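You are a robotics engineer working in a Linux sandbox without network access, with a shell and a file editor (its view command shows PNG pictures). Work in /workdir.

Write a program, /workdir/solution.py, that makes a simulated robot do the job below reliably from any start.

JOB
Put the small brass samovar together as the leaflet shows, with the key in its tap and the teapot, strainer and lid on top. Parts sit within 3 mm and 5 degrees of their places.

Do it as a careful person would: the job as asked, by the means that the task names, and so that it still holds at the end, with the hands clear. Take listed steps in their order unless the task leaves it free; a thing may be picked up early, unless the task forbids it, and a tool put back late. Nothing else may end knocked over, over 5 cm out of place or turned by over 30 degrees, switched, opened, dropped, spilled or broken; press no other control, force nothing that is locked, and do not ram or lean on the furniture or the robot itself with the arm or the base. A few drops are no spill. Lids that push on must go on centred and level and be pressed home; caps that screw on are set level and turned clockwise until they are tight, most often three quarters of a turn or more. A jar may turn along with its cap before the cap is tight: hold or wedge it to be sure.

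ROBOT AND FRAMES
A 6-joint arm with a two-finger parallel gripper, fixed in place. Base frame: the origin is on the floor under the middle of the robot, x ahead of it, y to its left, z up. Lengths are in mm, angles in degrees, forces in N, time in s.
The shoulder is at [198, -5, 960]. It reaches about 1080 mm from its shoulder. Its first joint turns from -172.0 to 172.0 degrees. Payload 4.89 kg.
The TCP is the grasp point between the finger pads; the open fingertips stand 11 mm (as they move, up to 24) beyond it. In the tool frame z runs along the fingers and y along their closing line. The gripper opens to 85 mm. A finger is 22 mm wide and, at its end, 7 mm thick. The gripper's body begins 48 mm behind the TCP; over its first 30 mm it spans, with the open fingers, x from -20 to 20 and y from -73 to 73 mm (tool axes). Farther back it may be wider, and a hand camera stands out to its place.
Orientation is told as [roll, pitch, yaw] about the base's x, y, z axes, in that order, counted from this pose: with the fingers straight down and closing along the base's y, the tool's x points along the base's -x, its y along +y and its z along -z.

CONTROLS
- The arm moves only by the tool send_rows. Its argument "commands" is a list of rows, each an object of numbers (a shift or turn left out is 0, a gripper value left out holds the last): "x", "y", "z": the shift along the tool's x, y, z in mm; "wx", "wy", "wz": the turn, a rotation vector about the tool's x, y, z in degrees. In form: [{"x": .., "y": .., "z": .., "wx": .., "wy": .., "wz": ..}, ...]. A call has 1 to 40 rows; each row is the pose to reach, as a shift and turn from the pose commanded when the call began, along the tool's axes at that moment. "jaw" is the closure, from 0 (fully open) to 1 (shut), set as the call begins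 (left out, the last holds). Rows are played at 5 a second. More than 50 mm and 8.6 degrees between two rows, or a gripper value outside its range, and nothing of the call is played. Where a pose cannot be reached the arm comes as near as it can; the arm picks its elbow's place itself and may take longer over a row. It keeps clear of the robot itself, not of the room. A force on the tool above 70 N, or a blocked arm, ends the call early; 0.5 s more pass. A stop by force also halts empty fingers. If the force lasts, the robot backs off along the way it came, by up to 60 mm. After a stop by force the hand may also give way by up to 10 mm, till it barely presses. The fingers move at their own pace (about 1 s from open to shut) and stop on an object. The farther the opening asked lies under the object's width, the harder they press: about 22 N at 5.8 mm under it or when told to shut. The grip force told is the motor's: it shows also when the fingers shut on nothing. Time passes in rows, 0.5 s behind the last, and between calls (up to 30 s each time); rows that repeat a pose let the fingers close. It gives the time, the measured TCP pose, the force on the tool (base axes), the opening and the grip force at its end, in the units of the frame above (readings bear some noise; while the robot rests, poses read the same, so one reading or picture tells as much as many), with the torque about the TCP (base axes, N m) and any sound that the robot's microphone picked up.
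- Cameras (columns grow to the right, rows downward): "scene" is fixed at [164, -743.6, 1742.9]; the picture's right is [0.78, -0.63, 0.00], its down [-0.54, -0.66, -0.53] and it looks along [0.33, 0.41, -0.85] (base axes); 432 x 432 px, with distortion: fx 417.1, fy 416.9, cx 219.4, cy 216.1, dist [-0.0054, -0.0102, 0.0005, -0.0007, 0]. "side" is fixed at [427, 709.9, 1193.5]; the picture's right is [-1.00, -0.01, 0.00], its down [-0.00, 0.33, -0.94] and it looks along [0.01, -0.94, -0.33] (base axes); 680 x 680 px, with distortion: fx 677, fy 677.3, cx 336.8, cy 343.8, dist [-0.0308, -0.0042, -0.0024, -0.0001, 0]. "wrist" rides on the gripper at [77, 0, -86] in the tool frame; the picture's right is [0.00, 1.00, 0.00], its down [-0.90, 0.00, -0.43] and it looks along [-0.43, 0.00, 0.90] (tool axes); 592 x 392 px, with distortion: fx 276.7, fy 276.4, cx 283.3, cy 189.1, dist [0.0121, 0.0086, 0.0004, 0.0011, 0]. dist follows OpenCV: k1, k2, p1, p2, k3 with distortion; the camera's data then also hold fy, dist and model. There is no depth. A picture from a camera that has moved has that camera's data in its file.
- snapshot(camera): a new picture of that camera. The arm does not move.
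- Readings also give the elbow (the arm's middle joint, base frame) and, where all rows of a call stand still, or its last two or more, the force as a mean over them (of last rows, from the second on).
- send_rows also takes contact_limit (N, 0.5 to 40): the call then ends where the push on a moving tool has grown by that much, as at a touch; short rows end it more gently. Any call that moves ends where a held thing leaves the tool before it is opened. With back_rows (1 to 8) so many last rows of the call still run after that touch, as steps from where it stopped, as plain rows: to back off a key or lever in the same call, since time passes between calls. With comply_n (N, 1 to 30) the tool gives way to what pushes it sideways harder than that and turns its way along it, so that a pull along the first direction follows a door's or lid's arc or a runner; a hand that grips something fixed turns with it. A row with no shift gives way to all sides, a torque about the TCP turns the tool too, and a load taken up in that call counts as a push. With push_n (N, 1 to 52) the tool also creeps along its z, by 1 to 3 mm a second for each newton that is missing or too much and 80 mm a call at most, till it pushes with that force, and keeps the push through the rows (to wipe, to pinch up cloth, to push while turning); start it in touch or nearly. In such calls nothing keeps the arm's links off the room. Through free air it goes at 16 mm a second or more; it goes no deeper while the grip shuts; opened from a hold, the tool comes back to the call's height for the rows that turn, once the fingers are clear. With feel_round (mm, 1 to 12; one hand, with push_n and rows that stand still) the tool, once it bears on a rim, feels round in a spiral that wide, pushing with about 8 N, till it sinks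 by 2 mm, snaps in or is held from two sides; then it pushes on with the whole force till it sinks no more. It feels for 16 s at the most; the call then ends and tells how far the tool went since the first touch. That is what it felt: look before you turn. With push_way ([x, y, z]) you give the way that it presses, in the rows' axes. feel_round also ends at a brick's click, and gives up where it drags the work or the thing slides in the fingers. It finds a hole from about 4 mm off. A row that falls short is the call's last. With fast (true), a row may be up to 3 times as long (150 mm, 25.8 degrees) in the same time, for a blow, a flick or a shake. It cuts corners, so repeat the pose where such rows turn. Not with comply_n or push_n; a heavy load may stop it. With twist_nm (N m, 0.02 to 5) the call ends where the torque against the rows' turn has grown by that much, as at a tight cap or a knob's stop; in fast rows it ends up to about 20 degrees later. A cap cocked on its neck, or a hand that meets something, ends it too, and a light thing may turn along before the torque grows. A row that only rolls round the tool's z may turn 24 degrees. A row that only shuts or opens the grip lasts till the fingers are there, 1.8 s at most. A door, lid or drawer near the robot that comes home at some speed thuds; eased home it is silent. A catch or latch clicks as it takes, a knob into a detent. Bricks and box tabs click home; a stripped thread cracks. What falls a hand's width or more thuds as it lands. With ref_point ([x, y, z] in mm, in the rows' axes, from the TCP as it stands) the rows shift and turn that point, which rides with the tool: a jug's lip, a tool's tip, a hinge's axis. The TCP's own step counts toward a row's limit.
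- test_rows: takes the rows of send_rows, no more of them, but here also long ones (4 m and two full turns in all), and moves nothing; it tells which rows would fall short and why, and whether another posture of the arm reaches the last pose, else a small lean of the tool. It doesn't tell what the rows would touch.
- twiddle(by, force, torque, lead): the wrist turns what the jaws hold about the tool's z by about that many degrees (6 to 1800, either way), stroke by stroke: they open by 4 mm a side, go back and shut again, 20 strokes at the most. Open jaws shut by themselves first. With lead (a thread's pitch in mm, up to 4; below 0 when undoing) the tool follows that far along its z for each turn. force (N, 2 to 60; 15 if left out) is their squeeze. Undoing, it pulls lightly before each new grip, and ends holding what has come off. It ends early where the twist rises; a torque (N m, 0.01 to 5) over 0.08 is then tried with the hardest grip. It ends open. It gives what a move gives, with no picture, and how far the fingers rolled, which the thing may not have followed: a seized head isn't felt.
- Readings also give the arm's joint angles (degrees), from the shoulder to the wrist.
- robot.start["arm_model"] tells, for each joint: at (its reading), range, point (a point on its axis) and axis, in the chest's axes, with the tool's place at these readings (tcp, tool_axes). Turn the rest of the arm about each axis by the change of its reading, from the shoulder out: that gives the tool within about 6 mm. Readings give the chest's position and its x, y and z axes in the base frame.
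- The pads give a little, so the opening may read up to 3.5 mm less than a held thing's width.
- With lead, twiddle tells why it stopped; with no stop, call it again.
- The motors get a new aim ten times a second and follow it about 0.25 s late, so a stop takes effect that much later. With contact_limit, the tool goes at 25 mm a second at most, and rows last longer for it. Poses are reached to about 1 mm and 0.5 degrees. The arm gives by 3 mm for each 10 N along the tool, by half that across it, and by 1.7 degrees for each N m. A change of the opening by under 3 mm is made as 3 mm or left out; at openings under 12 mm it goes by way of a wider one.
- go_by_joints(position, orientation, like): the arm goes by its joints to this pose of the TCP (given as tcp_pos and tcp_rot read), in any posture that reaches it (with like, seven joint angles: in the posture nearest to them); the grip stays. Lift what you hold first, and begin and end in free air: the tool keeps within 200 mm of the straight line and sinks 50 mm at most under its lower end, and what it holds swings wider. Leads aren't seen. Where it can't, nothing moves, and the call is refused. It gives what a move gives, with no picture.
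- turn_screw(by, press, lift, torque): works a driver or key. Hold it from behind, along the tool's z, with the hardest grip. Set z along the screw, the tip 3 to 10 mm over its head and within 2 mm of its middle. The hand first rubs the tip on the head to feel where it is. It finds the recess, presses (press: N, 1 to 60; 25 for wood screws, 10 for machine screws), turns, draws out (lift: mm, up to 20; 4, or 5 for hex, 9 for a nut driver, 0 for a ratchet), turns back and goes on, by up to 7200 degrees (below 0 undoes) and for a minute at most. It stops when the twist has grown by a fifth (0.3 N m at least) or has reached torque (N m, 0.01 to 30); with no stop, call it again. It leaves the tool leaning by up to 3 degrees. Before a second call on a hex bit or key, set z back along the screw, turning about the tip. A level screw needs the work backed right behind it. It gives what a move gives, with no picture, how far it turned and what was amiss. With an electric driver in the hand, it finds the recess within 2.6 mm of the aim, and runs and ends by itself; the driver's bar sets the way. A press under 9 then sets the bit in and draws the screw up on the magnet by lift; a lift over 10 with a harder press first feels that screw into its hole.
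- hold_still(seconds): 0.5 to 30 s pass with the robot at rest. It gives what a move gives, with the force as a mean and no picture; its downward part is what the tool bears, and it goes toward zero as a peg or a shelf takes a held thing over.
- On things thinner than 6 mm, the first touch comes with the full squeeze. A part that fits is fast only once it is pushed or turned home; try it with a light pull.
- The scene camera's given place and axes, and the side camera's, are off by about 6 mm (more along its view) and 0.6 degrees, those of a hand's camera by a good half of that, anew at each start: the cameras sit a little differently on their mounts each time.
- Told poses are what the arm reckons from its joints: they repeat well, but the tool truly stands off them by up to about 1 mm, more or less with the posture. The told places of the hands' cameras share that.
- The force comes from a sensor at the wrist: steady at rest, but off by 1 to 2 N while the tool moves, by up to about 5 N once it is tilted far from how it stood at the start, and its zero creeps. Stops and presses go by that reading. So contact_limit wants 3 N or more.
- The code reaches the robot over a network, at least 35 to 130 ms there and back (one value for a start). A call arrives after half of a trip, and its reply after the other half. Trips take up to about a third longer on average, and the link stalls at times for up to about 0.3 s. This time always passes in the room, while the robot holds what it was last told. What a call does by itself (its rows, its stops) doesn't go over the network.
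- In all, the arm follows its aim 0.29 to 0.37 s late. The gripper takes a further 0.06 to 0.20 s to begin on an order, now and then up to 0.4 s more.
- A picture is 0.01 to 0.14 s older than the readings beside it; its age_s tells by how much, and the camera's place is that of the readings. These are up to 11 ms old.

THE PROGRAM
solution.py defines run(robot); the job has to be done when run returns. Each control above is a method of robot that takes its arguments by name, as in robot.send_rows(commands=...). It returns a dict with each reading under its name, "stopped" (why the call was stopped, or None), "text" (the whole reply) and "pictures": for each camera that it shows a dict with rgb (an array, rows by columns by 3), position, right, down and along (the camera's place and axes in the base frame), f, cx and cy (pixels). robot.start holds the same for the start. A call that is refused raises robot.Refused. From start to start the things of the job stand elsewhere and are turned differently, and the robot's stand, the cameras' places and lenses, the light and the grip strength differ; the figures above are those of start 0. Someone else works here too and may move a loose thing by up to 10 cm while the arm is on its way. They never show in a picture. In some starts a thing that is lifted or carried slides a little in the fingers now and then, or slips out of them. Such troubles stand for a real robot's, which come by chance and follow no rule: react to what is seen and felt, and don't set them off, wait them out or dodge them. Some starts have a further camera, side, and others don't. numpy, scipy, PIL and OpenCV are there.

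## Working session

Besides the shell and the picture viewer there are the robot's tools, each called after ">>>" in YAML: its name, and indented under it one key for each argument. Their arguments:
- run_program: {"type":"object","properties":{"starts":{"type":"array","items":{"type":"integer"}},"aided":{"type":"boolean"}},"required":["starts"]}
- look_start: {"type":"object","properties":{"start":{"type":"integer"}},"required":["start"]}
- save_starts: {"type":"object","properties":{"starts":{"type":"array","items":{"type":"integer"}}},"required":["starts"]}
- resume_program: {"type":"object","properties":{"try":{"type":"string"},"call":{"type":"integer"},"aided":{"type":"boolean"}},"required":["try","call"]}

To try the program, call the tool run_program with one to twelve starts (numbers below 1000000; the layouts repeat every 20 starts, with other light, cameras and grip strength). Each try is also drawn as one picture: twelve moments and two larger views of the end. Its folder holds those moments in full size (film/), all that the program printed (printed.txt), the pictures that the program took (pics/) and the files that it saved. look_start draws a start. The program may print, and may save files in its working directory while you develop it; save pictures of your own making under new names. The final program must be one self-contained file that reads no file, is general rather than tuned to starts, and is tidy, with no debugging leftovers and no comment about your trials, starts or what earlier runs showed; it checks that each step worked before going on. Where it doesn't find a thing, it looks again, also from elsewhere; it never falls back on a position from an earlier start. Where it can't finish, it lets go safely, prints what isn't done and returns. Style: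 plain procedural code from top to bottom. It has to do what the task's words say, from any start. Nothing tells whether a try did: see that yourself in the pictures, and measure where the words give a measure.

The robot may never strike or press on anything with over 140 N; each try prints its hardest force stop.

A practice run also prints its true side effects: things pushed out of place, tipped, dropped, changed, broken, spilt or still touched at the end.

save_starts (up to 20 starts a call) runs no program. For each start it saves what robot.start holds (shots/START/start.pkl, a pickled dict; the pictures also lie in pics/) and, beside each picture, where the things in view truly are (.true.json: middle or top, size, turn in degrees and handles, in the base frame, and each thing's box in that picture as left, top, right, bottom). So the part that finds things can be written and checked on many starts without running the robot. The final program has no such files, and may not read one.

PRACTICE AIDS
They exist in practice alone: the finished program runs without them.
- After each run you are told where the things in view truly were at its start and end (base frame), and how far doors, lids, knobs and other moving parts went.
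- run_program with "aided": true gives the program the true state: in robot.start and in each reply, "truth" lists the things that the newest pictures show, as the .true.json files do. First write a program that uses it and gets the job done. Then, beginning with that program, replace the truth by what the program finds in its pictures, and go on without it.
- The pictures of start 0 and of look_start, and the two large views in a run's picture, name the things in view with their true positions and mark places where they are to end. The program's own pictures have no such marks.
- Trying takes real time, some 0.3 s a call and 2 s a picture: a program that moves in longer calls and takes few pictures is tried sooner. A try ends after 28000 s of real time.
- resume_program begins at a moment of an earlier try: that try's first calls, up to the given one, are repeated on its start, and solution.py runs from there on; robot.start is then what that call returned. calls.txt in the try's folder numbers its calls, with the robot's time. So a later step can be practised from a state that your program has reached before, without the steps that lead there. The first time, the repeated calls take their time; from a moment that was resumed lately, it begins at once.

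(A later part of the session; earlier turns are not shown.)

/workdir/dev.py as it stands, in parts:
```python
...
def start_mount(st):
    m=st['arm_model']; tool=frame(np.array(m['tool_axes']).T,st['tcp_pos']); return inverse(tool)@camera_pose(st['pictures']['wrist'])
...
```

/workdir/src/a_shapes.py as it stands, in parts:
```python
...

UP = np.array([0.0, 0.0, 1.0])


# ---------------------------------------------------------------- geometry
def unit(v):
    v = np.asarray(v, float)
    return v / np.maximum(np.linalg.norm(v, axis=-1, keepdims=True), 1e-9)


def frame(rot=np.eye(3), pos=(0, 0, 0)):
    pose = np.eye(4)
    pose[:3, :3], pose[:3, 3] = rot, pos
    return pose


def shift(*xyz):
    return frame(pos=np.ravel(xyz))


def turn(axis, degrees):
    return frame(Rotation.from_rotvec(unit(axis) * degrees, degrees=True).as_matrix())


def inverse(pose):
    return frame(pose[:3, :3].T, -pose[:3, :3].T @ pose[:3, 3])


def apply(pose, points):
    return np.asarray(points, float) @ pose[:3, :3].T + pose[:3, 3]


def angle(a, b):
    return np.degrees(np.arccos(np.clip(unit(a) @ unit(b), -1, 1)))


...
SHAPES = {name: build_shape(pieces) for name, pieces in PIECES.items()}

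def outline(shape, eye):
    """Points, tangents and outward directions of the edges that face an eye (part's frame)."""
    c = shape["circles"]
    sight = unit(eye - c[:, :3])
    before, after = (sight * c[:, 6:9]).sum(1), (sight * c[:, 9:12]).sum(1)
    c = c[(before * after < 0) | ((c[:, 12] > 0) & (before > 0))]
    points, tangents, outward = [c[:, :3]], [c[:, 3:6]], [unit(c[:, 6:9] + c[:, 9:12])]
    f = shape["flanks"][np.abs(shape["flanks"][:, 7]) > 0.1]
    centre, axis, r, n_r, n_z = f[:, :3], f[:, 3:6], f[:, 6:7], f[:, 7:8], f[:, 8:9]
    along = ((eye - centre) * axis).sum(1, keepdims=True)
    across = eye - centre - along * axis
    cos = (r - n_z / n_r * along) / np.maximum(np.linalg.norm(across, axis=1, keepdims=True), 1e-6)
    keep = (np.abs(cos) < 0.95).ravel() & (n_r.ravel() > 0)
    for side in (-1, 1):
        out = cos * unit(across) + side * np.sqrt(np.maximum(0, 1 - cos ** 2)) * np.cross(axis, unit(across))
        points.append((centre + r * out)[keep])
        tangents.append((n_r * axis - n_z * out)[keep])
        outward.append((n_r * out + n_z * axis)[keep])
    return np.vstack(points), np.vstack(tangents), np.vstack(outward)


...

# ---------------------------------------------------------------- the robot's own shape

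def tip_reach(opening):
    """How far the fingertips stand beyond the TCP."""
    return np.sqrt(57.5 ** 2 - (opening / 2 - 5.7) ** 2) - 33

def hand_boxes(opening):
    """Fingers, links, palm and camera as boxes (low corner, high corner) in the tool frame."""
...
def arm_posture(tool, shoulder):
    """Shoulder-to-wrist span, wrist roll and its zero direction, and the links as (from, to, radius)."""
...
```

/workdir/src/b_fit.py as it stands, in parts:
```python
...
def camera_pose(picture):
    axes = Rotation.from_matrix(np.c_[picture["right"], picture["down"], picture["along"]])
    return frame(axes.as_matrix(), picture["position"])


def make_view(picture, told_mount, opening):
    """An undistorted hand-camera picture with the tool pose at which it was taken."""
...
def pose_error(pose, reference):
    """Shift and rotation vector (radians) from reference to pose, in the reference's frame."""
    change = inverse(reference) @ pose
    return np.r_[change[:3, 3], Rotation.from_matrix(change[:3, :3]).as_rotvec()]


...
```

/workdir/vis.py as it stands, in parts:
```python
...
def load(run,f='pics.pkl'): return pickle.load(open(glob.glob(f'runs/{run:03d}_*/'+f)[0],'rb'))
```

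>>> run_program:
  starts: [17]

```text
start 17: the program ran to its end; ended at 78 s after 49 calls; force stops 0; side effects: none; picture: runs/008_start17/film.png
truly, at the start (base frame, mm): samovar foot middle [520.0, -252.0, 763.0], turned -100.0 degrees; fire grate middle [379.0, -540.0, 766.0], turned -75.0 degrees; samovar boiler middle [579.0, 21.0, 819.0], turned 99.0 degrees; tap key middle [372.0, -117.0, 765.0], turned -42.0 degrees; boiler lid middle [553.0, -531.0, 768.0], turned 107.0 degrees; teapot crown middle [403.0, 66.0, 767.0], turned -174.0 degrees; small rose teapot middle [416.0, -683.0, 781.0], turned -92.0 degrees; tea strainer middle [499.0, -728.0, 767.0], turned -92.0 degrees; small rose teapot lid middle [549.0, -649.0, 765.0], turned 171.0 degrees; blue felt board middle [524.0, -24.0, 755.0], turned -93.0 degrees; samovar leaflet middle [827.0, -230.0, 873.0], turned -78.0 degrees
truly, at the end (base frame, mm): samovar foot middle [520.0, -252.0, 763.0], turned -100.0 degrees; fire grate middle [379.0, -540.0, 766.0], turned -75.0 degrees; samovar boiler middle [579.0, 21.0, 819.0], turned 99.0 degrees; tap key middle [372.0, -117.0, 765.0], turned -42.0 degrees; boiler lid middle [553.0, -531.0, 768.0], turned 107.0 degrees; teapot crown middle [403.0, 66.0, 767.0], turned -174.0 degrees; small rose teapot middle [416.0, -683.0, 781.0], turned -92.0 degrees; tea strainer middle [499.0, -728.0, 767.0], turned -92.0 degrees; small rose teapot lid middle [549.0, -649.0, 765.0], turned 171.0 degrees; samovar leaflet middle [827.0, -230.0, 873.0], turned -78.0 degrees; blue felt board middle [524.0, -24.0, 755.0], turned -93.0 degrees
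0.8]
[0, 0, 0]      [ 0.  -0.1  0. ] [-0.2, 0.0, 0.1] [-0.7, 0.5, 0.7]
  still        [ 0.  -0.1  0. ] [-0.2, 0.0, 0.1] [-0.8, 0.9, 0.7]
[0, 0, -20]    [-0.2  0.   0.3] [-0.2, 0.0, 0.1] [-1.0, -0.9, 0.8]
[0, 0, 0]      [-0.3  0.1  0.3] [-0.2, 0.0, 0.1] [-1.0, -0.7, 0.6]
  still        [-0.3  0.1  0.3] [-0.2, 0.0, 0.1] [-0.9, -0.5, 0.8]
   mount [ 76.6    0.63 -85.9 ] [-4.308e-01  8.000e-04  9.025e-01] [-0.0011  1.     -0.0015]
[0, 0, -10]    [-0.1 -0.1  0.3] [-0.2, 0.0, 0.1] [-0.4, -0.1, 0.7]
[0, 0, 0]      [-0.2  0.   0.4] [-0.2, 0.0, 0.1] [-0.3, -0.5, 0.5]
  still        [-0.2 -0.1  0.4] [-0.2, 0.0, 0.1] [-0.2, -0.3, 0.5]
[0.7, 0, 0]    [-0.  -0.1  0.4] [-0.1, 0.0, 0.1] [-0.4, -0.5, 0.3]
[0, 0, 0]      [-0.1 -0.1  0.4] [-0.2, 0.0, 0.1] [0.0, -0.6, 0.5]
  still        [-0.1 -0.1  0.4] [-0.2, 0.0, 0.1] [-0.3, -0.6, 0.4]
[0, 0.7, 0]    [0.2 0.2 0.3] [-0.2, 0.0, 0.1] [0.0, -0.3, 0.2]
[0, 0, 0]      [0.2 0.1 0.3] [-0.2, 0.0, 0.1] [-0.2, 0.0, 0.2]
  still        [0.2 0.1 0.3] [-0.2, 0.0, 0.1] [0.1, -0.2, 0.2]
[-0.7, -0.7, 0] [-0.4  0.1  0.5] [-0.2, 0.0, 0.1] [-0.1, -0.1, -0.8]
[0, 0, 0]      [-0.4  0.1  0.4] [-0.2, 0.0, 0.1] [-0.1, 0.1, -0.7]
  still        [-0.4  0.1  0.4] [-0.2, 0.0, 0.1] [-0.3, 0.0, -0.8]
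[0, 0, -10]    [-0.2  0.3  0.6] [-0.2, 0.0, 0.1] [0.1, 0.8, -0.2]
[0, 0, 0]      [-0.2  0.3  0.6] [-0.2, 0.0, 0.1] [0.0, 0.8, -0.2]
  still        [-0.2  0.3  0.6] [-0.2, 0.0, 0.1] [0.0, 0.9, -0.3]
[0, 0, 80]     [-0.4  0.4  1. ] [-0.2, -0.1, 0.1] [-0.4, 0.4, -0.2]
[0, 0, 0]      [-0.3  0.3  0.9] [-0.1, 0.0, 0.1] [-0.6, 0.2, -0.6]
  still        [-0.3  0.3  0.9] [-0.2, 0.0, 0.1] [-0.6, 0.4, -0.7]
[150, 0, 0]    [ 0.4 -0.2  0.2] [-0.2, 0.2, 0.1] [-0.6, 0.4, -0.3]
[0, 0, 0]      [-0.1 -0.5  0.2] [-0.1, 0.0, 0.1] [-1.0, 0.1, -0.8]
  still        [-0.1 -0.5  0.2] [-0.2, 0.0, 0.1] [-0.7, 0.0, -0.8]
   mount [ 76.6    0.73 -86.3 ] [-4.308e-01  4.000e-04  9.024e-01] [-9.e-04  1.e+00 -1.e-03]
[0, 0, -20]    [ 0.  -0.6  0.4] [-0.1, 0.0, 0.1] [-0.5, -0.1, 0.2]
  still        [ 0.  -0.5  0.6] [-0.2, 0.0, 0.1] [-0.4, -0.5, 0.3]
60 60.5 66.8
30 30.0 69.0
10 10.0 71.1
14 14.0 72.8
20 20.4 75.1
85 85.2 77.7
{'stopped': None, 'text': 'would fall short: row 1 (row 1: joint 3 at its end (1 is at the shoulder); short by 328.0 mm and 0.0 degrees; no clear posture reaches the last pose from here)', 'would fall short': 'row 1 (row 1: joint 3 at its end (1 is at the shoulder); short by 328.0 mm and 0.0 degrees; no clear posture reaches the last pose from here)', 'pictures': {}}
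```

```bash
cd /workdir; head -14 runs/008*/printed.txt; python3 -c "
from dev import *
o=[q for q in load(7) if q['cam']=='wrist']
E=np.array([q['R'].T@(q['position']-q['p']) for q in o]); print(E.mean(0).round(2),E.std(0).round(2)); print(E[:16].round(1).T)
E=np.array([Rotation.from_matrix(q['R'].T@camera_pose(q)[:3,:3]).as_euler('xyz',degrees=True) for q in o]); print(E.mean(0).round(2),E.std(0).round(2))
print(np.array([start_mount(pickle.load(open(f'shots/{s}/start.pkl','rb')))[:3,3] for s in range(20)]).T.round(1))
print(np.array([pickle.load(open(f'shots/{s}/start.pkl','rb'))['pictures']['wrist']['f'] for s in range(20)]))
"
```

```text
   mount [ 77.     0.63 -86.2 ] [-4.304e-01  7.000e-04  9.026e-01] [-9.0e-04  1.0e+00 -1.2e-03]
[0, 200, 0]    [ 0.  -0.5  1.4] [-0.2, 0.0, 0.1] [-0.8, 0.1, 0.0]
[0, 0, 0]      [ 0.  -0.3  1.5] [-0.1, 0.0, 0.1] [-0.9, 0.0, 0.0]
  still        [ 0.  -0.3  1.5] [-0.2, 0.0, 0.1] [-1.1, 0.2, 0.0]
   mount [ 76.9    0.83 -86.1 ] [-4.307e-01  6.000e-04  9.025e-01] [-9.0e-04  1.0e+00 -1.1e-03]
[0, -200, 0]   [-0.1 -0.7  0.2] [-0.1, 0.0, 0.0] [0.2, 0.3, -0.1]
[0, 0, 0]      [-0.2 -0.6  0.2] [-0.2, 0.0, 0.1] [0.3, 0.4, -0.1]
  still        [-0.1 -0.6  0.2] [-0.2, 0.0, 0.1] [0.3, 0.5, 0.2]
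   mount [ 77.     0.73 -86.2 ] [-4.307e-01  6.000e-04  9.025e-01] [-7.e-04  1.e+00 -1.e-03]
[0, 0, -40]    [ 0.1 -0.3  0.1] [-0.2, 0.0, 0.1] [-0.3, 0.7, 0.8]
[0, 0, 0]      [ 0.  -0.1  0. ] [-0.2, 0.0, 0.1] [-0.7, 0.5, 0.7]
  still        [ 0.  -0.1  0. ] [-0.2, 0.0, 0.1] [-0.8, 0.9, 0.7]
[0, 0, -20]    [-0.2  0.   0.3] [-0.2, 0.0, 0.1] [-1.0, -0.9, 0.8]
[0, 0, 0]      [-0.3  0.1  0.3] [-0.2, 0.0, 0.1] [-1.0, -0.7, 0.6]
[ 76.79   0.47 -86.2 ] [0.51 0.36 0.17]
[[ 76.6  77.   76.8  76.5  76.8  77.8  76.9  76.   76.6  77.5  77.7  76.2
   76.5  77.8  76.7  76.2]
 [  1.    0.6   0.9   0.8   0.5  -0.1   0.8   0.3   0.6   0.   -0.2   0.2
   -0.    0.4   0.8   0.2]
 [-86.3 -86.2 -86.  -86.1 -86.2 -86.3 -86.3 -86.  -86.2 -86.2 -86.7 -86.3
  -86.1 -86.3 -86.1 -86.4]]
[-25.51   0.    90.01] [0.03 0.04 0.03]
[[ 77.   76.5  76.2  76.5  77.5  76.2  76.6  77.6  76.4  76.9  77.   76.6
   76.4  77.2  76.4  76.6  76.2  76.9  76.6  76.5]
 [ -0.8   0.4  -0.3   0.5  -0.6   0.3  -0.5  -0.1  -0.8  -0.7  -0.6   0.6
    0.4   0.5  -0.    0.7   0.    0.6   0.7  -0.7]
 [-86.2 -86.1 -86.2 -86.3 -85.9 -86.3 -86.3 -86.1 -86.1 -85.9 -86.2 -86.3
  -86.  -86.2 -86.3 -86.3 -86.  -86.2 -86.6 -86.3]]
[276.7 276.7 276.7 276.7 276.7 276.7 276.7 276.7 276.7 276.7 276.7 276.7
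 276.7 276.7 276.7 276.7 276.7 276.7 276.7 276.7]
```

```bash
cd /workdir; cat > src/d_motion.py <<'EOF'


# ---------------------------------------------------------------- moving the arm

class GiveUp(Exception):
    """A step that cannot be carried out."""


def note(s, reply):
    """Keeps a reply's readings. Tool poses are reckoned in the frame of the camera's told places."""
    rot = Rotation.from_euler("xyz", reply["tcp_rot"], degrees=True).as_matrix() @ np.diag([-1.0, 1, -1])
    s.update(reply=reply, tool=frame(rot, reply["tcp_pos"] + s["offset"]), opening=max(0.0, reply["grip_width"]))
    return reply


def snapshot(s):
    view = make_view(s["robot"].snapshot(camera="wrist")["pictures"]["wrist"], TOLD_MOUNT, s["opening"])
    s["offset"] = s["offset"] + 0.6 * (view["tool"] - s["tool"])[:3, 3]
    s["tool"] = view["tool"]
    return view


def tool_pose(s, position, way, roll):
    """The tool pose with the fingers along way and the wrist rolled to the given reading."""
    zero = arm_posture(frame(np.c_[way, way, way], position), s["shoulder"])[2]
    x = turn(way, roll)[:3, :3] @ zero
    return frame(np.c_[x, np.cross(way, x), way], position)


def reachable(s, tool):
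    span, roll = arm_posture(tool, s["shoulder"])[:2]
    return 230 < span < 806 and abs(roll) < 166 and tool[2, 2] < -0.3


def leg(s, start, end, pace=40, spin=8):
    """Poses along a straight line; the wrist rolls the way that stays within its range."""
    rolls = [arm_posture(pose, s["shoulder"])[1] for pose in (start, end)]

    def between(f):
        mix = start + f * (end - start)
        return tool_pose(s, mix[:3, 3], unit(mix[:3, 2]), rolls[0] + f * (rolls[1] - rolls[0]))

    rough = [between(f) for f in np.linspace(0, 1, 7)]
    rate = 6 * max(np.degrees(np.linalg.norm(pose_error(a, b)[3:])) for a, b in zip(rough, rough[1:]))
    count = int(max(np.linalg.norm((end - start)[:3, 3]) / pace, rate / spin)) + 1
    return [between((k + 1) / count) for k in range(count)]


def move(s, *goals, pace=45, spin=8, opening=None, **options):
    """Goes through the goals in straight lines. Returns why it stopped early, or None."""
    poses = []
    for start, end in zip((s["tool"], *goals), goals):
        poses += leg(s, start, end, pace, spin)
        poses += [end] * (np.linalg.norm((end - start)[:3, 3]) > 15 or angle(start[:3, 0], end[:3, 0]) > 5)
    if opening is not None:
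        options["jaw"] = float(np.clip(1 - opening / 85, 0, 1))
    while poses:
        steps = [pose_error(pose, s["tool"]) for pose in poses[:40]]
        count = next((k for k, step in enumerate(steps) if k and np.linalg.norm(step[3:]) > 2.9), len(steps))
        rows = [dict(zip(("x", "y", "z", "wx", "wy", "wz"), map(float, np.r_[step[:3], np.degrees(step[3:])])))
                for step in steps[:count]]
        reply = note(s, s["robot"].send_rows(commands=rows, **options))
        if reply["stopped"]:
            return reply["stopped"]
        if np.linalg.norm((poses[count - 1] - s["tool"])[:3, 3]) > 12:
            return "fell short"
        poses = poses[count:]
        if poses:
            poses = leg(s, s["tool"], poses[0], pace, spin)[:-1] + poses
    return None


def set_jaws(s, opening):
    note(s, s["robot"].send_rows(commands=[{}, {}], jaw=float(np.clip(1 - opening / 85, 0, 1))))


def obstacles(s, skip=()):
    """All that is known to stand on the table, as a tree of points."""
    clouds = [apply(pose, SHAPES[name]["cloud"]) for name, pose in s["poses"].items() if name not in skip]
    return cKDTree(np.vstack(clouds + [np.zeros((1, 3))]))


def box_gap(points, boxes):
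    """The least distance of points from boxes; negative inside."""
    if not len(points):
        return np.inf
    excess = np.maximum(boxes[None, :, 0] - points[:, None], points[:, None] - boxes[None, :, 1])
    return (np.linalg.norm(np.maximum(excess, 0), axis=2) + np.minimum(excess.max(2), 0)).min()


def clearance(s, tree, tool, opening, load=None):
    """The gap, up to 40 mm, that hand, arm and load (points in the tool frame) leave to things and boards."""
    boxes = hand_boxes(opening)
    near = apply(inverse(tool), tree.data[tree.query_ball_point(apply(tool, (0, 0, -65)), 180)].reshape(-1, 3))
    near = near[(np.abs(near - [30, 0, -62]) < [112, 116, 128]).all(1)]
    lowest = tool[2, 3] + np.minimum(boxes[:, 0] * tool[2, :3], boxes[:, 1] * tool[2, :3]).sum(1).min()
    gaps = [40, box_gap(near, boxes), lowest - s["table"] - BOARD + 6]
    for a, b, radius in arm_posture(tool, s["shoulder"])[3]:
        gaps.append(tree.query(np.linspace(a, b, 10), distance_upper_bound=radius + 50)[0].min() - radius - 6)
    if load is not None:
        points = apply(tool, load)
        gaps += [tree.query(points, distance_upper_bound=40)[0].min() - 1, points[:, 2].min() - s["table"] - BOARD]
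    return min(gaps)


def held_points(s):
    if s["held"]:
        cloud = SHAPES[s["held"][0]]["cloud"]
        return apply(s["held"][1], cloud[::1 + len(cloud) // 500])
    return None


def within_reach(s, tool):
    """The pose, drawn in toward the shoulder as far as the arm needs."""
    inward = unit((s["shoulder"] - tool[:3, 3]) * [1, 1, 0])
    for _ in range(40):
        if arm_posture(tool, s["shoulder"])[0] > 800:
            tool = shift(8 * inward) @ tool
    return tool


def route(s, goal, opening):
    """Way points to the goal: straight if that is clear, else over the lowest clear level."""
    tree, load, start = obstacles(s), held_points(s), s["tool"]
    ends = [(pose[:3, 3], clearance(s, tree, pose, opening, load) - 2) for pose in (start, goal)]
    low, high = sorted((start[2, 3], goal[2, 3]))
    levels = [None] + [z for z in np.r_[low + 30:high:45, high + np.arange(0, 420, 35)]]
    for margin in (25, 12):
        for level in levels:
            goals = [goal] if level is None else [
                within_reach(s, shift(0, 0, level - pose[2, 3]) @ pose) for pose in (start, goal)
                if level > pose[2, 3] + 1] + [goal]
            poses = (pose for a, b in zip([start] + goals, goals) for pose in leg(s, a, b, 22, 12))
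            if all(arm_posture(pose, s["shoulder"])[0] < 810 and clearance(s, tree, pose, opening, load) >= min(
                    margin, *(gap + 0.1 * max(0, np.linalg.norm(pose[:3, 3] - p) - 90) for p, gap in ends))
                   for pose in poses):
                return goals
    raise GiveUp("no clear way for the arm")


def travel(s, goal, opening=None):
    """Goes to the goal on a clear way. Returns why it stopped early, or None."""
    goals = route(s, goal, max(s["opening"], opening or 0))
    return move(s, *goals, pace=36 if s["held"] else 46, opening=opening)


def viewpoint(s, tree, target, distance, roll, check=None):
    """A clear, reachable tool pose that has the target in the middle of the picture, near the asked one."""
    outward = unit((target - s["shoulder"]) * [1, 1, 0])
    choices = [(more, lean, aside) for more in (0, 30, 70, 130, 200) for lean in (0, 12, 24, 36, 46)
               for aside in (0, -25, 25, -50, 50)]
    for more, lean, aside in sorted(choices, key=lambda c: c[0] / 3 + c[1] + abs(c[2]) / 2):
        way = np.sin(np.radians(lean)) * outward - np.cos(np.radians(lean)) * UP
        tool = shift(target)
        for _ in range(3):
            tool = tool_pose(s, tool[:3, 3], way, np.clip(roll + aside, -160, 160))
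            tool[:3, 3] += target - apply(tool @ s["mount"], (0, 0, distance + more))
        if reachable(s, tool) and clearance(s, tree, tool, 85) > 16 and (check is None or check(tool)):
            return tool
    return None
EOF
python3 - <<'EOF'
s=open('/workdir/src/a_shapes.py').read()
s=s.replace('''# ---------------------------------------------------------------- the robot's own shape
''','''# ---------------------------------------------------------------- the robot's own shape

TOLD_MOUNT = shift(76.8, 0, -86.2) @ turn(UP, 90) @ turn((1, 0, 0), -25.5)

''')
s=s.replace('''UP = np.array([0.0, 0.0, 1.0])
''','''UP = np.array([0.0, 0.0, 1.0])
BOARD = 9.0  # thickness of the felt boards
''')
s=s.replace('''def outline(shape, eye):''','''SHAPES["leaflet"] = dict(cloud=np.array([(x, y + f * (39 - y), 265 * f) for x in np.linspace(-210, 210, 31)
                                        for f in np.linspace(0, 1, 22) for y in (-96, 96)]))


def outline(shape, eye):''')
open('/workdir/src/a_shapes.py','w').write(s)
EOF
cat > collect.py <<'EOF'

import pickle, time
TN={'samovar foot':'foot','fire grate':'grate','samovar boiler':'boiler','tap key':'key','boiler lid':'boiler lid','teapot crown':'crown','small rose teapot':'teapot','tea strainer':'strainer','small rose teapot lid':'teapot lid','samovar leaflet':'leaflet'}
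class Spy:
    def __init__(s,r): s.r=r; s.start=r.start; s.T={}; s.n=0; s.t=time.time(); s.eat(r.start)
    def eat(s,q):
        for t in q.get('truth',[]): s.T[TN.get(t['name'],t['name'])]=t
    def __getattr__(s,k):
        def f(**kw):
            s.n+=1
            if s.n>300 or time.time()-s.t>900: raise RuntimeError('guard')
            q=getattr(s.r,k)(**kw); s.eat(q); s.last=q; return q
        return f
def tp(n,t):
    off={'boiler':[0,24.5],'teapot':[4,0]}.get(n,[0,0])
    return shift(t['centre'])@turn(UP,t['yaw'])@shift(*off,-t['size'][2]/2)
def run(robot):
    robot=Spy(robot); out=[]
    s=dict(robot=robot,offset=np.zeros(3),shoulder=np.array(robot.start['arm_model']['point'][0])+robot.start['chest position'],mount=TOLD_MOUNT,table=740,held=None,poses={})
    note(s,robot.start)
    def sync(): s['poses']={n:tp(n,t) for n,t in robot.T.items() if n in SHAPES}
    def shot(**k):
        snapshot(s); out.append(dict(robot.last['pictures']['wrist'],T=dict(robot.T),w=s['opening'],**k)); sync()
    sync()
    try:
        for x,y in [(520,220),(520,-60),(520,-340),(520,-620),(760,-620),(760,-340),(760,-60),(760,220)]:
            travel(s,viewpoint(s,obstacles(s),np.array([x,y,740.]),420,0),85); shot(k='survey')
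        print({n:(t['centre'],t['yaw']) for n,t in robot.T.items() if n=='leaflet' or 'board' in n})
        if FULL:
          sign=1
          for n in ['boiler','crown','key','foot','grate','boiler lid','teapot','strainer','teapot lid']:
            for roll in (-105*sign,0,105*sign):
                c=apply(s['poses'][n],[0,0,SHAPES[n]['height']*.75]); d={'boiler':215,'teapot':175,'foot':165,'boiler lid':165}.get(n,150)
                travel(s,viewpoint(s,obstacles(s),c,d,roll),85); shot(k='close',name=n)
            sign=-sign
            if n in('foot','boiler lid','teapot lid','crown'):
                c=apply(s['poses'][n],[0,0,20]); o=unit((c-s['shoulder'])*[1,1,0])
                for lean in ((-25,30) if n=='foot' else (35,)):
                    t=tool_pose(s,c,np.sin(np.radians(lean))*o-np.cos(np.radians(lean))*UP,0); t[:3,3]+=c-apply(t@s['mount'],(0,0,180))
                    if reachable(s,t) and clearance(s,obstacles(s),t,85)>15: travel(s,t); shot(k='close',name=n)
    finally:
        pickle.dump(out,open('pics.pkl','wb'))
EOF
python3 -c "
from dev import *
print(TOLD_MOUNT.round(3), start_mount(pickle.load(open('shots/0/start.pkl','rb'))).round(3))"
cat > fake.py <<'EOF'
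"""kinematic stand-in for the robot: checks rows, no physics, blank pictures"""
import numpy as np, pickle, json, sys, time
from scipy.spatial.transform import Rotation as Rot
class Fake:
    def __init__(s,n):
        s.start=pickle.load(open(f'shots/{n}/start.pkl','rb')); s.p=np.array(s.start['tcp_pos']); s.R=np.diag([-1.,1,-1]); s.w=85; s.rows=0; s.calls=0
        s.start['truth']=[t for c in ('scene','side') for t in json.load(open(f'shots/{n}/pics/000_{c}.true.json'))['things']]
    def rep(s): return dict(stopped=None,tcp_pos=list(s.p),tcp_rot=list(Rot.from_matrix(s.R@np.diag([-1.,1,-1])).as_euler('xyz',degrees=True)),grip_width=s.w)
    def send_rows(s,commands,jaw=None,**k):
        assert 0<len(commands)<=40; a=np.zeros(3); A=Rot.identity(); s.rows+=len(commands); s.calls+=1
        for r in commands:
            b=np.array([r.get(q,0) for q in 'xyz']); B=Rot.from_rotvec([r.get(q,0) for q in ('wx','wy','wz')],degrees=True)
            assert np.linalg.norm(b-a)<50 and np.degrees((A.inv()*B).magnitude())<8.6,(a,b); a,A=b,B
        s.p=s.p+s.R@a; s.R=s.R@A.as_matrix()
        if jaw is not None: s.w=85*(1-jaw)
        return s.rep()
    def snapshot(s,camera):
        q=dict(s.start['pictures']['wrist']); c,n=np.cos(np.radians(25.5)),np.sin(np.radians(25.5))
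        q.update(position=s.p+s.R@[76.8,0,-86.2],right=s.R@[0,1,0],down=s.R@[-c,0,-n],along=s.R@[-n,0,c]); return dict(pictures={'wrist':q})
if __name__=='__main__':
    import runpy,os
    g=runpy.run_path('solution.py')
    for n in sys.argv[1:]:
        f=Fake(int(n)); t=time.time(); g['run'](f); print(n,f.calls,f.rows*.2,round(time.time()-t,1))
EOF
(cat src/[a-y]_*.py; echo FULL=1; cat collect.py) > solution.py; python3 fake.py 6 10 3 9 5 0; rm -f pics.pkl
```

```text
[[  0.     -0.903  -0.431  76.8  ]
 [  1.      0.      0.      0.   ]
 [  0.     -0.431   0.903 -86.2  ]
 [  0.      0.      0.      1.   ]] [[-1.0000e-03 -9.0300e-01 -4.3000e-01  7.7009e+01]
 [ 1.0000e+00 -0.0000e+00 -2.0000e-03 -8.1000e-01]
 [ 2.0000e-03 -4.3000e-01  9.0300e-01 -8.6192e+01]
 [ 0.0000e+00  0.0000e+00  0.0000e+00  1.0000e+00]]Traceback (most recent call last):
  File "/workdir/fake.py", line 24, in <module>
    f=Fake(int(n)); t=time.time(); g['run'](f); print(n,f.calls,f.rows*.2,round(time.time()-t,1))
                                   ~~~~~~~~^^^
  File "solution.py", line 565, in run
    travel(s,viewpoint(s,obstacles(s),np.array([x,y,740.]),420,0),85); shot(k='survey')
    ~~~~~~^^^^^^^^^^^^^^^^^^^^^^^^^^^^^^^^^^^^^^^^^^^^^^^^^^^^^^^^^^^
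  File "solution.py", line 521, in travel
    return move(s, *goals, pace=36 if s["held"] else 46, opening=opening)
  File "solution.py", line 431, in move
    poses += [end] * (np.linalg.norm((end - start)[:3, 3]) > 15 or angle(start[:3, 0], end[:3, 0]) > 5)
             ~~~~~~^~~~~~~~~~~~~~~~~~~~~~~~~~~~~~~~~~~~~~~~~~~~~~~~~~~~~~~~~~~~~~~~~~~~~~~~~~~~~~~~~~~~
TypeError: can't multiply sequence by non-int of type 'numpy.bool'
```

```bash
cd /workdir; python3 - <<'EOF'
s=open('src/d_motion.py').read()
s=s.replace("""        poses += [end] * (np.linalg.norm((end - start)[:3, 3]) > 15 or angle(start[:3, 0], end[:3, 0]) > 5)
""","""        if np.linalg.norm((end - start)[:3, 3]) > 15 or angle(start[:3, 0], end[:3, 0]) > 5:
            poses.append(end)
""")
open('src/d_motion.py','w').write(s)
EOF
(cat src/[a-y]_*.py; echo FULL=1; cat collect.py) > solution.py; timeout 500 python3 fake.py 6 10 3 9 5 0 | grep -v '^{'; rm -f pics.pkl
```

```text
6 38 90.80000000000001 1.7
10 40 97.4 1.8
3 39 96.0 1.7
9 40 100.60000000000001 1.8
5 39 95.60000000000001 1.7
0 39 94.80000000000001 1.6
```

>>> run_program:
  starts: [26,30,23,29,25,20]
  aided: true

```text
start 26: the program ran to its end; ended at 122 s after 76 calls; force stops 0; side effects: none; picture: runs/009_start26/film.png
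truly, at the start (base frame, mm): samovar foot middle [464.0, -190.0, 763.0], turned -162.0 degrees; fire grate middle [350.0, -380.0, 764.0], turned 53.0 degrees; samovar boiler middle [588.0, 25.0, 819.0], turned 106.0 degrees; tap key middle [435.0, 125.0, 774.0], turned 15.0 degrees; boiler lid middle [497.0, -368.0, 768.0], turned -140.0 degrees; teapot crown middle [373.0, 208.0, 764.0], turned -11.0 degrees; small rose teapot middle [405.0, -634.0, 777.0], turned 75.0 degrees; tea strainer middle [508.0, -578.0, 767.0], turned -92.0 degrees; small rose teapot lid middle [579.0, -624.0, 765.0], turned -109.0 degrees; grey felt board middle [496.0, -492.0, 744.0], turned -92.0 degrees
truly, at the end (base frame, mm): samovar foot middle [464.0, -190.0, 763.0], turned -162.0 degrees; fire grate middle [350.0, -380.0, 764.0], turned 53.0 degrees; samovar boiler middle [588.0, 25.0, 819.0], turned 106.0 degrees; tap key middle [435.0, 125.0, 774.0], turned 15.0 degrees; boiler lid middle [497.0, -368.0, 768.0], turned -140.0 degrees; teapot crown middle [344.0, 245.0, 758.0], turned -16.0 degrees; small rose teapot middle [405.0, -634.0, 777.0], turned 75.0 degrees; tea strainer middle [508.0, -578.0, 767.0], turned -92.0 degrees; small rose teapot lid middle [579.0, -624.0, 765.0], turned -109.0 degrees; grey felt board middle [496.0, -492.0, 744.0], turned -92.0 degrees
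{'grey felt board': ([496.0, -492.0, 744.0], -92.0), 'blue felt board': ([519.0, 90.0, 755.0], -89.0), 'leaflet': ([842.0, -221.0, 873.0], -100.0)}

start 30: the program ran to its end; ended at 135 s after 80 calls; force stops 0; side effects: none; picture: runs/009_start30/film.png
truly, at the start (base frame, mm): samovar foot middle [733.0, -220.0, 763.0], turned 55.0 degrees; fire grate middle [651.0, -425.0, 766.0], turned 123.0 degrees; samovar boiler middle [734.0, 0.0, 819.0], turned -22.0 degrees; tap key middle [595.0, -95.0, 774.0], turned -29.0 degrees; boiler lid middle [762.0, -477.0, 768.0], turned -90.0 degrees; teapot crown middle [577.0, 157.0, 765.0], turned 1.0 degrees; small rose teapot middle [633.0, -580.0, 781.0], turned -90.0 degrees; tea strainer middle [718.0, -622.0, 767.0], turned -90.0 degrees; small rose teapot lid middle [812.0, -696.0, 756.0], turned -13.0 degrees; blue felt board middle [700.0, 26.0, 755.0], turned -87.0 degrees
truly, at the end (base frame, mm): samovar foot middle [733.0, -220.0, 763.0], turned 55.0 degrees; fire grate middle [651.0, -425.0, 766.0], turned 123.0 degrees; samovar boiler middle [734.0, 0.0, 819.0], turned -22.0 degrees; tap key middle [595.0, -95.0, 774.0], turned -29.0 degrees; boiler lid middle [762.0, -477.0, 768.0], turned -90.0 degrees; teapot crown middle [577.0, 157.0, 765.0], turned 1.0 degrees; small rose teapot middle [633.0, -580.0, 781.0], turned -90.0 degrees; tea strainer middle [718.0, -622.0, 767.0], turned -90.0 degrees; small rose teapot lid middle [812.0, -696.0, 756.0], turned -13.0 degrees; grey felt board middle [702.0, -537.0, 744.0], turned -90.0 degrees; samovar leaflet middle [1017.0, -307.0, 873.0], turned -75.0 degrees
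{'blue felt board': ([700.0, 26.0, 755.0], -87.0), 'grey felt board': ([702.0, -537.0, 744.0], -90.0), 'leaflet': ([1017.0, -307.0, 873.0], -75.0)}

start 23: the program ran to its end; ended at 132 s after 78 calls; force stops 0; side effects: none; picture: runs/009_start23/film.png
truly, at the start (base frame, mm): samovar foot middle [576.0, -309.0, 763.0], turned -21.0 degrees; fire grate middle [407.0, -489.0, 764.0], turned 125.0 degrees; samovar boiler middle [580.0, 72.0, 819.0], turned -174.0 degrees; tap key middle [440.0, -3.0, 774.0], turned 108.0 degrees; boiler lid middle [564.0, -457.0, 766.0], turned -92.0 degrees; teapot crown middle [405.0, 100.0, 765.0], turned -130.0 degrees; small rose teapot middle [440.0, -695.0, 781.0], turned 139.0 degrees; tea strainer middle [565.0, -685.0, 767.0], turned -90.0 degrees; small rose teapot lid middle [617.0, -596.0, 765.0], turned -106.0 degrees; grey felt board middle [550.0, -600.0, 744.0], turned -90.0 degrees
truly, at the end (base frame, mm): samovar foot middle [576.0, -309.0, 763.0], turned -21.0 degrees; fire grate middle [407.0, -489.0, 764.0], turned 125.0 degrees; samovar boiler middle [580.0, 72.0, 819.0], turned -174.0 degrees; tap key middle [440.0, -3.0, 774.0], turned 108.0 degrees; boiler lid middle [564.0, -457.0, 766.0], turned -92.0 degrees; teapot crown middle [405.0, 100.0, 765.0], turned -130.0 degrees; small rose teapot middle [440.0, -695.0, 781.0], turned 139.0 degrees; tea strainer middle [565.0, -685.0, 767.0], turned -90.0 degrees; small rose teapot lid middle [617.0, -596.0, 765.0], turned -106.0 degrees; grey felt board middle [550.0, -600.0, 744.0], turned -90.0 degrees; samovar leaflet middle [844.0, -233.0, 873.0], turned -96.0 degrees
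{'grey felt board': ([550.0, -600.0, 744.0], -90.0), 'blue felt board': ([552.0, 18.0, 755.0], -91.0), 'leaflet': ([844.0, -233.0, 873.0], -96.0)}

start 29: the program ran to its end; ended at 133 s after 80 calls; force stops 0; side effects: none; picture: runs/009_start29/film.png
truly, at the start (base frame, mm): samovar foot middle [740.0, -196.0, 763.0], turned 20.0 degrees; fire grate middle [605.0, -317.0, 763.0], turned 103.0 degrees; samovar boiler middle [743.0, 176.0, 819.0], turned -114.0 degrees; tap key middle [641.0, 246.0, 774.0], turned 130.0 degrees; boiler lid middle [747.0, -357.0, 768.0], turned 19.0 degrees; teapot crown middle [647.0, 40.0, 765.0], turned -78.0 degrees; small rose teapot middle [634.0, -588.0, 781.0], turned 18.0 degrees; tea strainer middle [751.0, -593.0, 763.0], turned -172.0 degrees; small rose teapot lid middle [802.0, -495.0, 765.0], turned 23.0 degrees; blue felt board middle [706.0, 165.0, 755.0], turned -114.0 degrees
truly, at the end (base frame, mm): samovar foot middle [740.0, -196.0, 763.0], turned 20.0 degrees; fire grate middle [605.0, -317.0, 763.0], turned 103.0 degrees; samovar boiler middle [743.0, 176.0, 819.0], turned -114.0 degrees; tap key middle [641.0, 246.0, 774.0], turned 130.0 degrees; boiler lid middle [747.0, -357.0, 768.0], turned 19.0 degrees; teapot crown middle [647.0, 40.0, 765.0], turned -78.0 degrees; small rose teapot middle [634.0, -588.0, 781.0], turned 18.0 degrees; tea strainer middle [751.0, -593.0, 763.0], turned -172.0 degrees; small rose teapot lid middle [802.0, -495.0, 765.0], turned 23.0 degrees; grey felt board middle [719.0, -451.0, 744.0], turned -86.0 degrees; samovar leaflet middle [1038.0, -231.0, 873.0], turned -79.0 degrees
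{'blue felt board': ([706.0, 165.0, 755.0], -114.0), 'grey felt board': ([719.0, -451.0, 744.0], -86.0), 'leaflet': ([1038.0, -231.0, 873.0], -79.0)}

start 25: the program ran to its end; ended at 123 s after 78 calls; force stops 0; side effects: none; picture: runs/009_start25/film.png
truly, at the start (base frame, mm): samovar foot middle [688.0, -191.0, 763.0], turned -13.0 degrees; fire grate middle [542.0, -385.0, 766.0], turned -46.0 degrees; samovar boiler middle [730.0, 214.0, 819.0], turned 127.0 degrees; tap key middle [531.0, 25.0, 774.0], turned 114.0 degrees; boiler lid middle [710.0, -440.0, 768.0], turned -90.0 degrees; teapot crown middle [514.0, 208.0, 763.0], turned -55.0 degrees; small rose teapot middle [578.0, -609.0, 781.0], turned -102.0 degrees; tea strainer middle [678.0, -622.0, 767.0], turned 76.0 degrees; small rose teapot lid middle [761.0, -645.0, 760.0], turned 94.0 degrees; blue felt board middle [661.0, 86.0, 755.0], turned -81.0 degrees
truly, at the end (base frame, mm): samovar foot middle [688.0, -191.0, 763.0], turned -13.0 degrees; fire grate middle [542.0, -385.0, 766.0], turned -46.0 degrees; samovar boiler middle [730.0, 214.0, 819.0], turned 127.0 degrees; tap key middle [531.0, 25.0, 774.0], turned 114.0 degrees; boiler lid middle [710.0, -440.0, 768.0], turned -90.0 degrees; teapot crown middle [514.0, 208.0, 763.0], turned -55.0 degrees; small rose teapot middle [578.0, -609.0, 781.0], turned -102.0 degrees; tea strainer middle [678.0, -622.0, 767.0], turned 76.0 degrees; small rose teapot lid middle [761.0, -645.0, 760.0], turned 94.0 degrees; grey felt board middle [650.0, -500.0, 744.0], turned -90.0 degrees; samovar leaflet middle [949.0, -250.0, 873.0], turned -89.0 degrees; scrap tray middle [835.0, -485.0, 416.0],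 turned -90.0 degrees
{'blue felt board': ([661.0, 86.0, 755.0], -81.0), 'grey felt board': ([650.0, -500.0, 744.0], -90.0), 'leaflet': ([949.0, -250.0, 873.0], -89.0)}

start 20: the program ran to its end; ended at 126 s after 78 calls; force stops 0; side effects: none; picture: runs/009_start20/film.png
truly, at the start (base frame, mm): samovar foot middle [617.0, -257.0, 763.0], turned 7.0 degrees; fire grate middle [408.0, -433.0, 763.0], turned 145.0 degrees; samovar boiler middle [444.0, 132.0, 819.0], turned -72.0 degrees; tap key middle [444.0, -68.0, 774.0], turned 157.0 degrees; boiler lid middle [550.0, -427.0, 768.0], turned -80.0 degrees; teapot crown middle [572.0, -100.0, 767.0], turned 168.0 degrees; small rose teapot middle [468.0, -654.0, 781.0], turned 97.0 degrees; tea strainer middle [556.0, -641.0, 767.0], turned -91.0 degrees; small rose teapot lid middle [646.0, -700.0, 761.0], turned -42.0 degrees; blue felt board middle [534.0, 16.0, 755.0], turned -98.0 degrees; samovar leaflet middle [841.0, -264.0, 873.0], turned -98.0 degrees
truly, at the end (base frame, mm): samovar foot middle [617.0, -257.0, 763.0], turned 7.0 degrees; fire grate middle [408.0, -433.0, 763.0], turned 145.0 degrees; samovar boiler middle [444.0, 132.0, 819.0], turned -72.0 degrees; tap key middle [444.0, -68.0, 774.0], turned 157.0 degrees; boiler lid middle [550.0, -427.0, 768.0], turned -80.0 degrees; teapot crown middle [572.0, -100.0, 767.0], turned 168.0 degrees; small rose teapot middle [468.0, -654.0, 781.0], turned 97.0 degrees; tea strainer middle [556.0, -641.0, 767.0], turned -91.0 degrees; small rose teapot lid middle [646.0, -700.0, 761.0], turned -42.0 degrees; grey felt board middle [542.0, -555.0, 744.0], turned -91.0 degrees
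{'blue felt board': ([534.0, 16.0, 755.0], -98.0), 'leaflet': ([841.0, -264.0, 873.0], -98.0), 'grey felt board': ([542.0, -555.0, 744.0], -91.0)}
```

```bash
cd /workdir; ls runs
```

```text
002_start6
003_start6
004_start4
005_start2
006_start17
007_start17
008_start17
009_start20
009_start23
009_start25
009_start26
009_start29
009_start30
```

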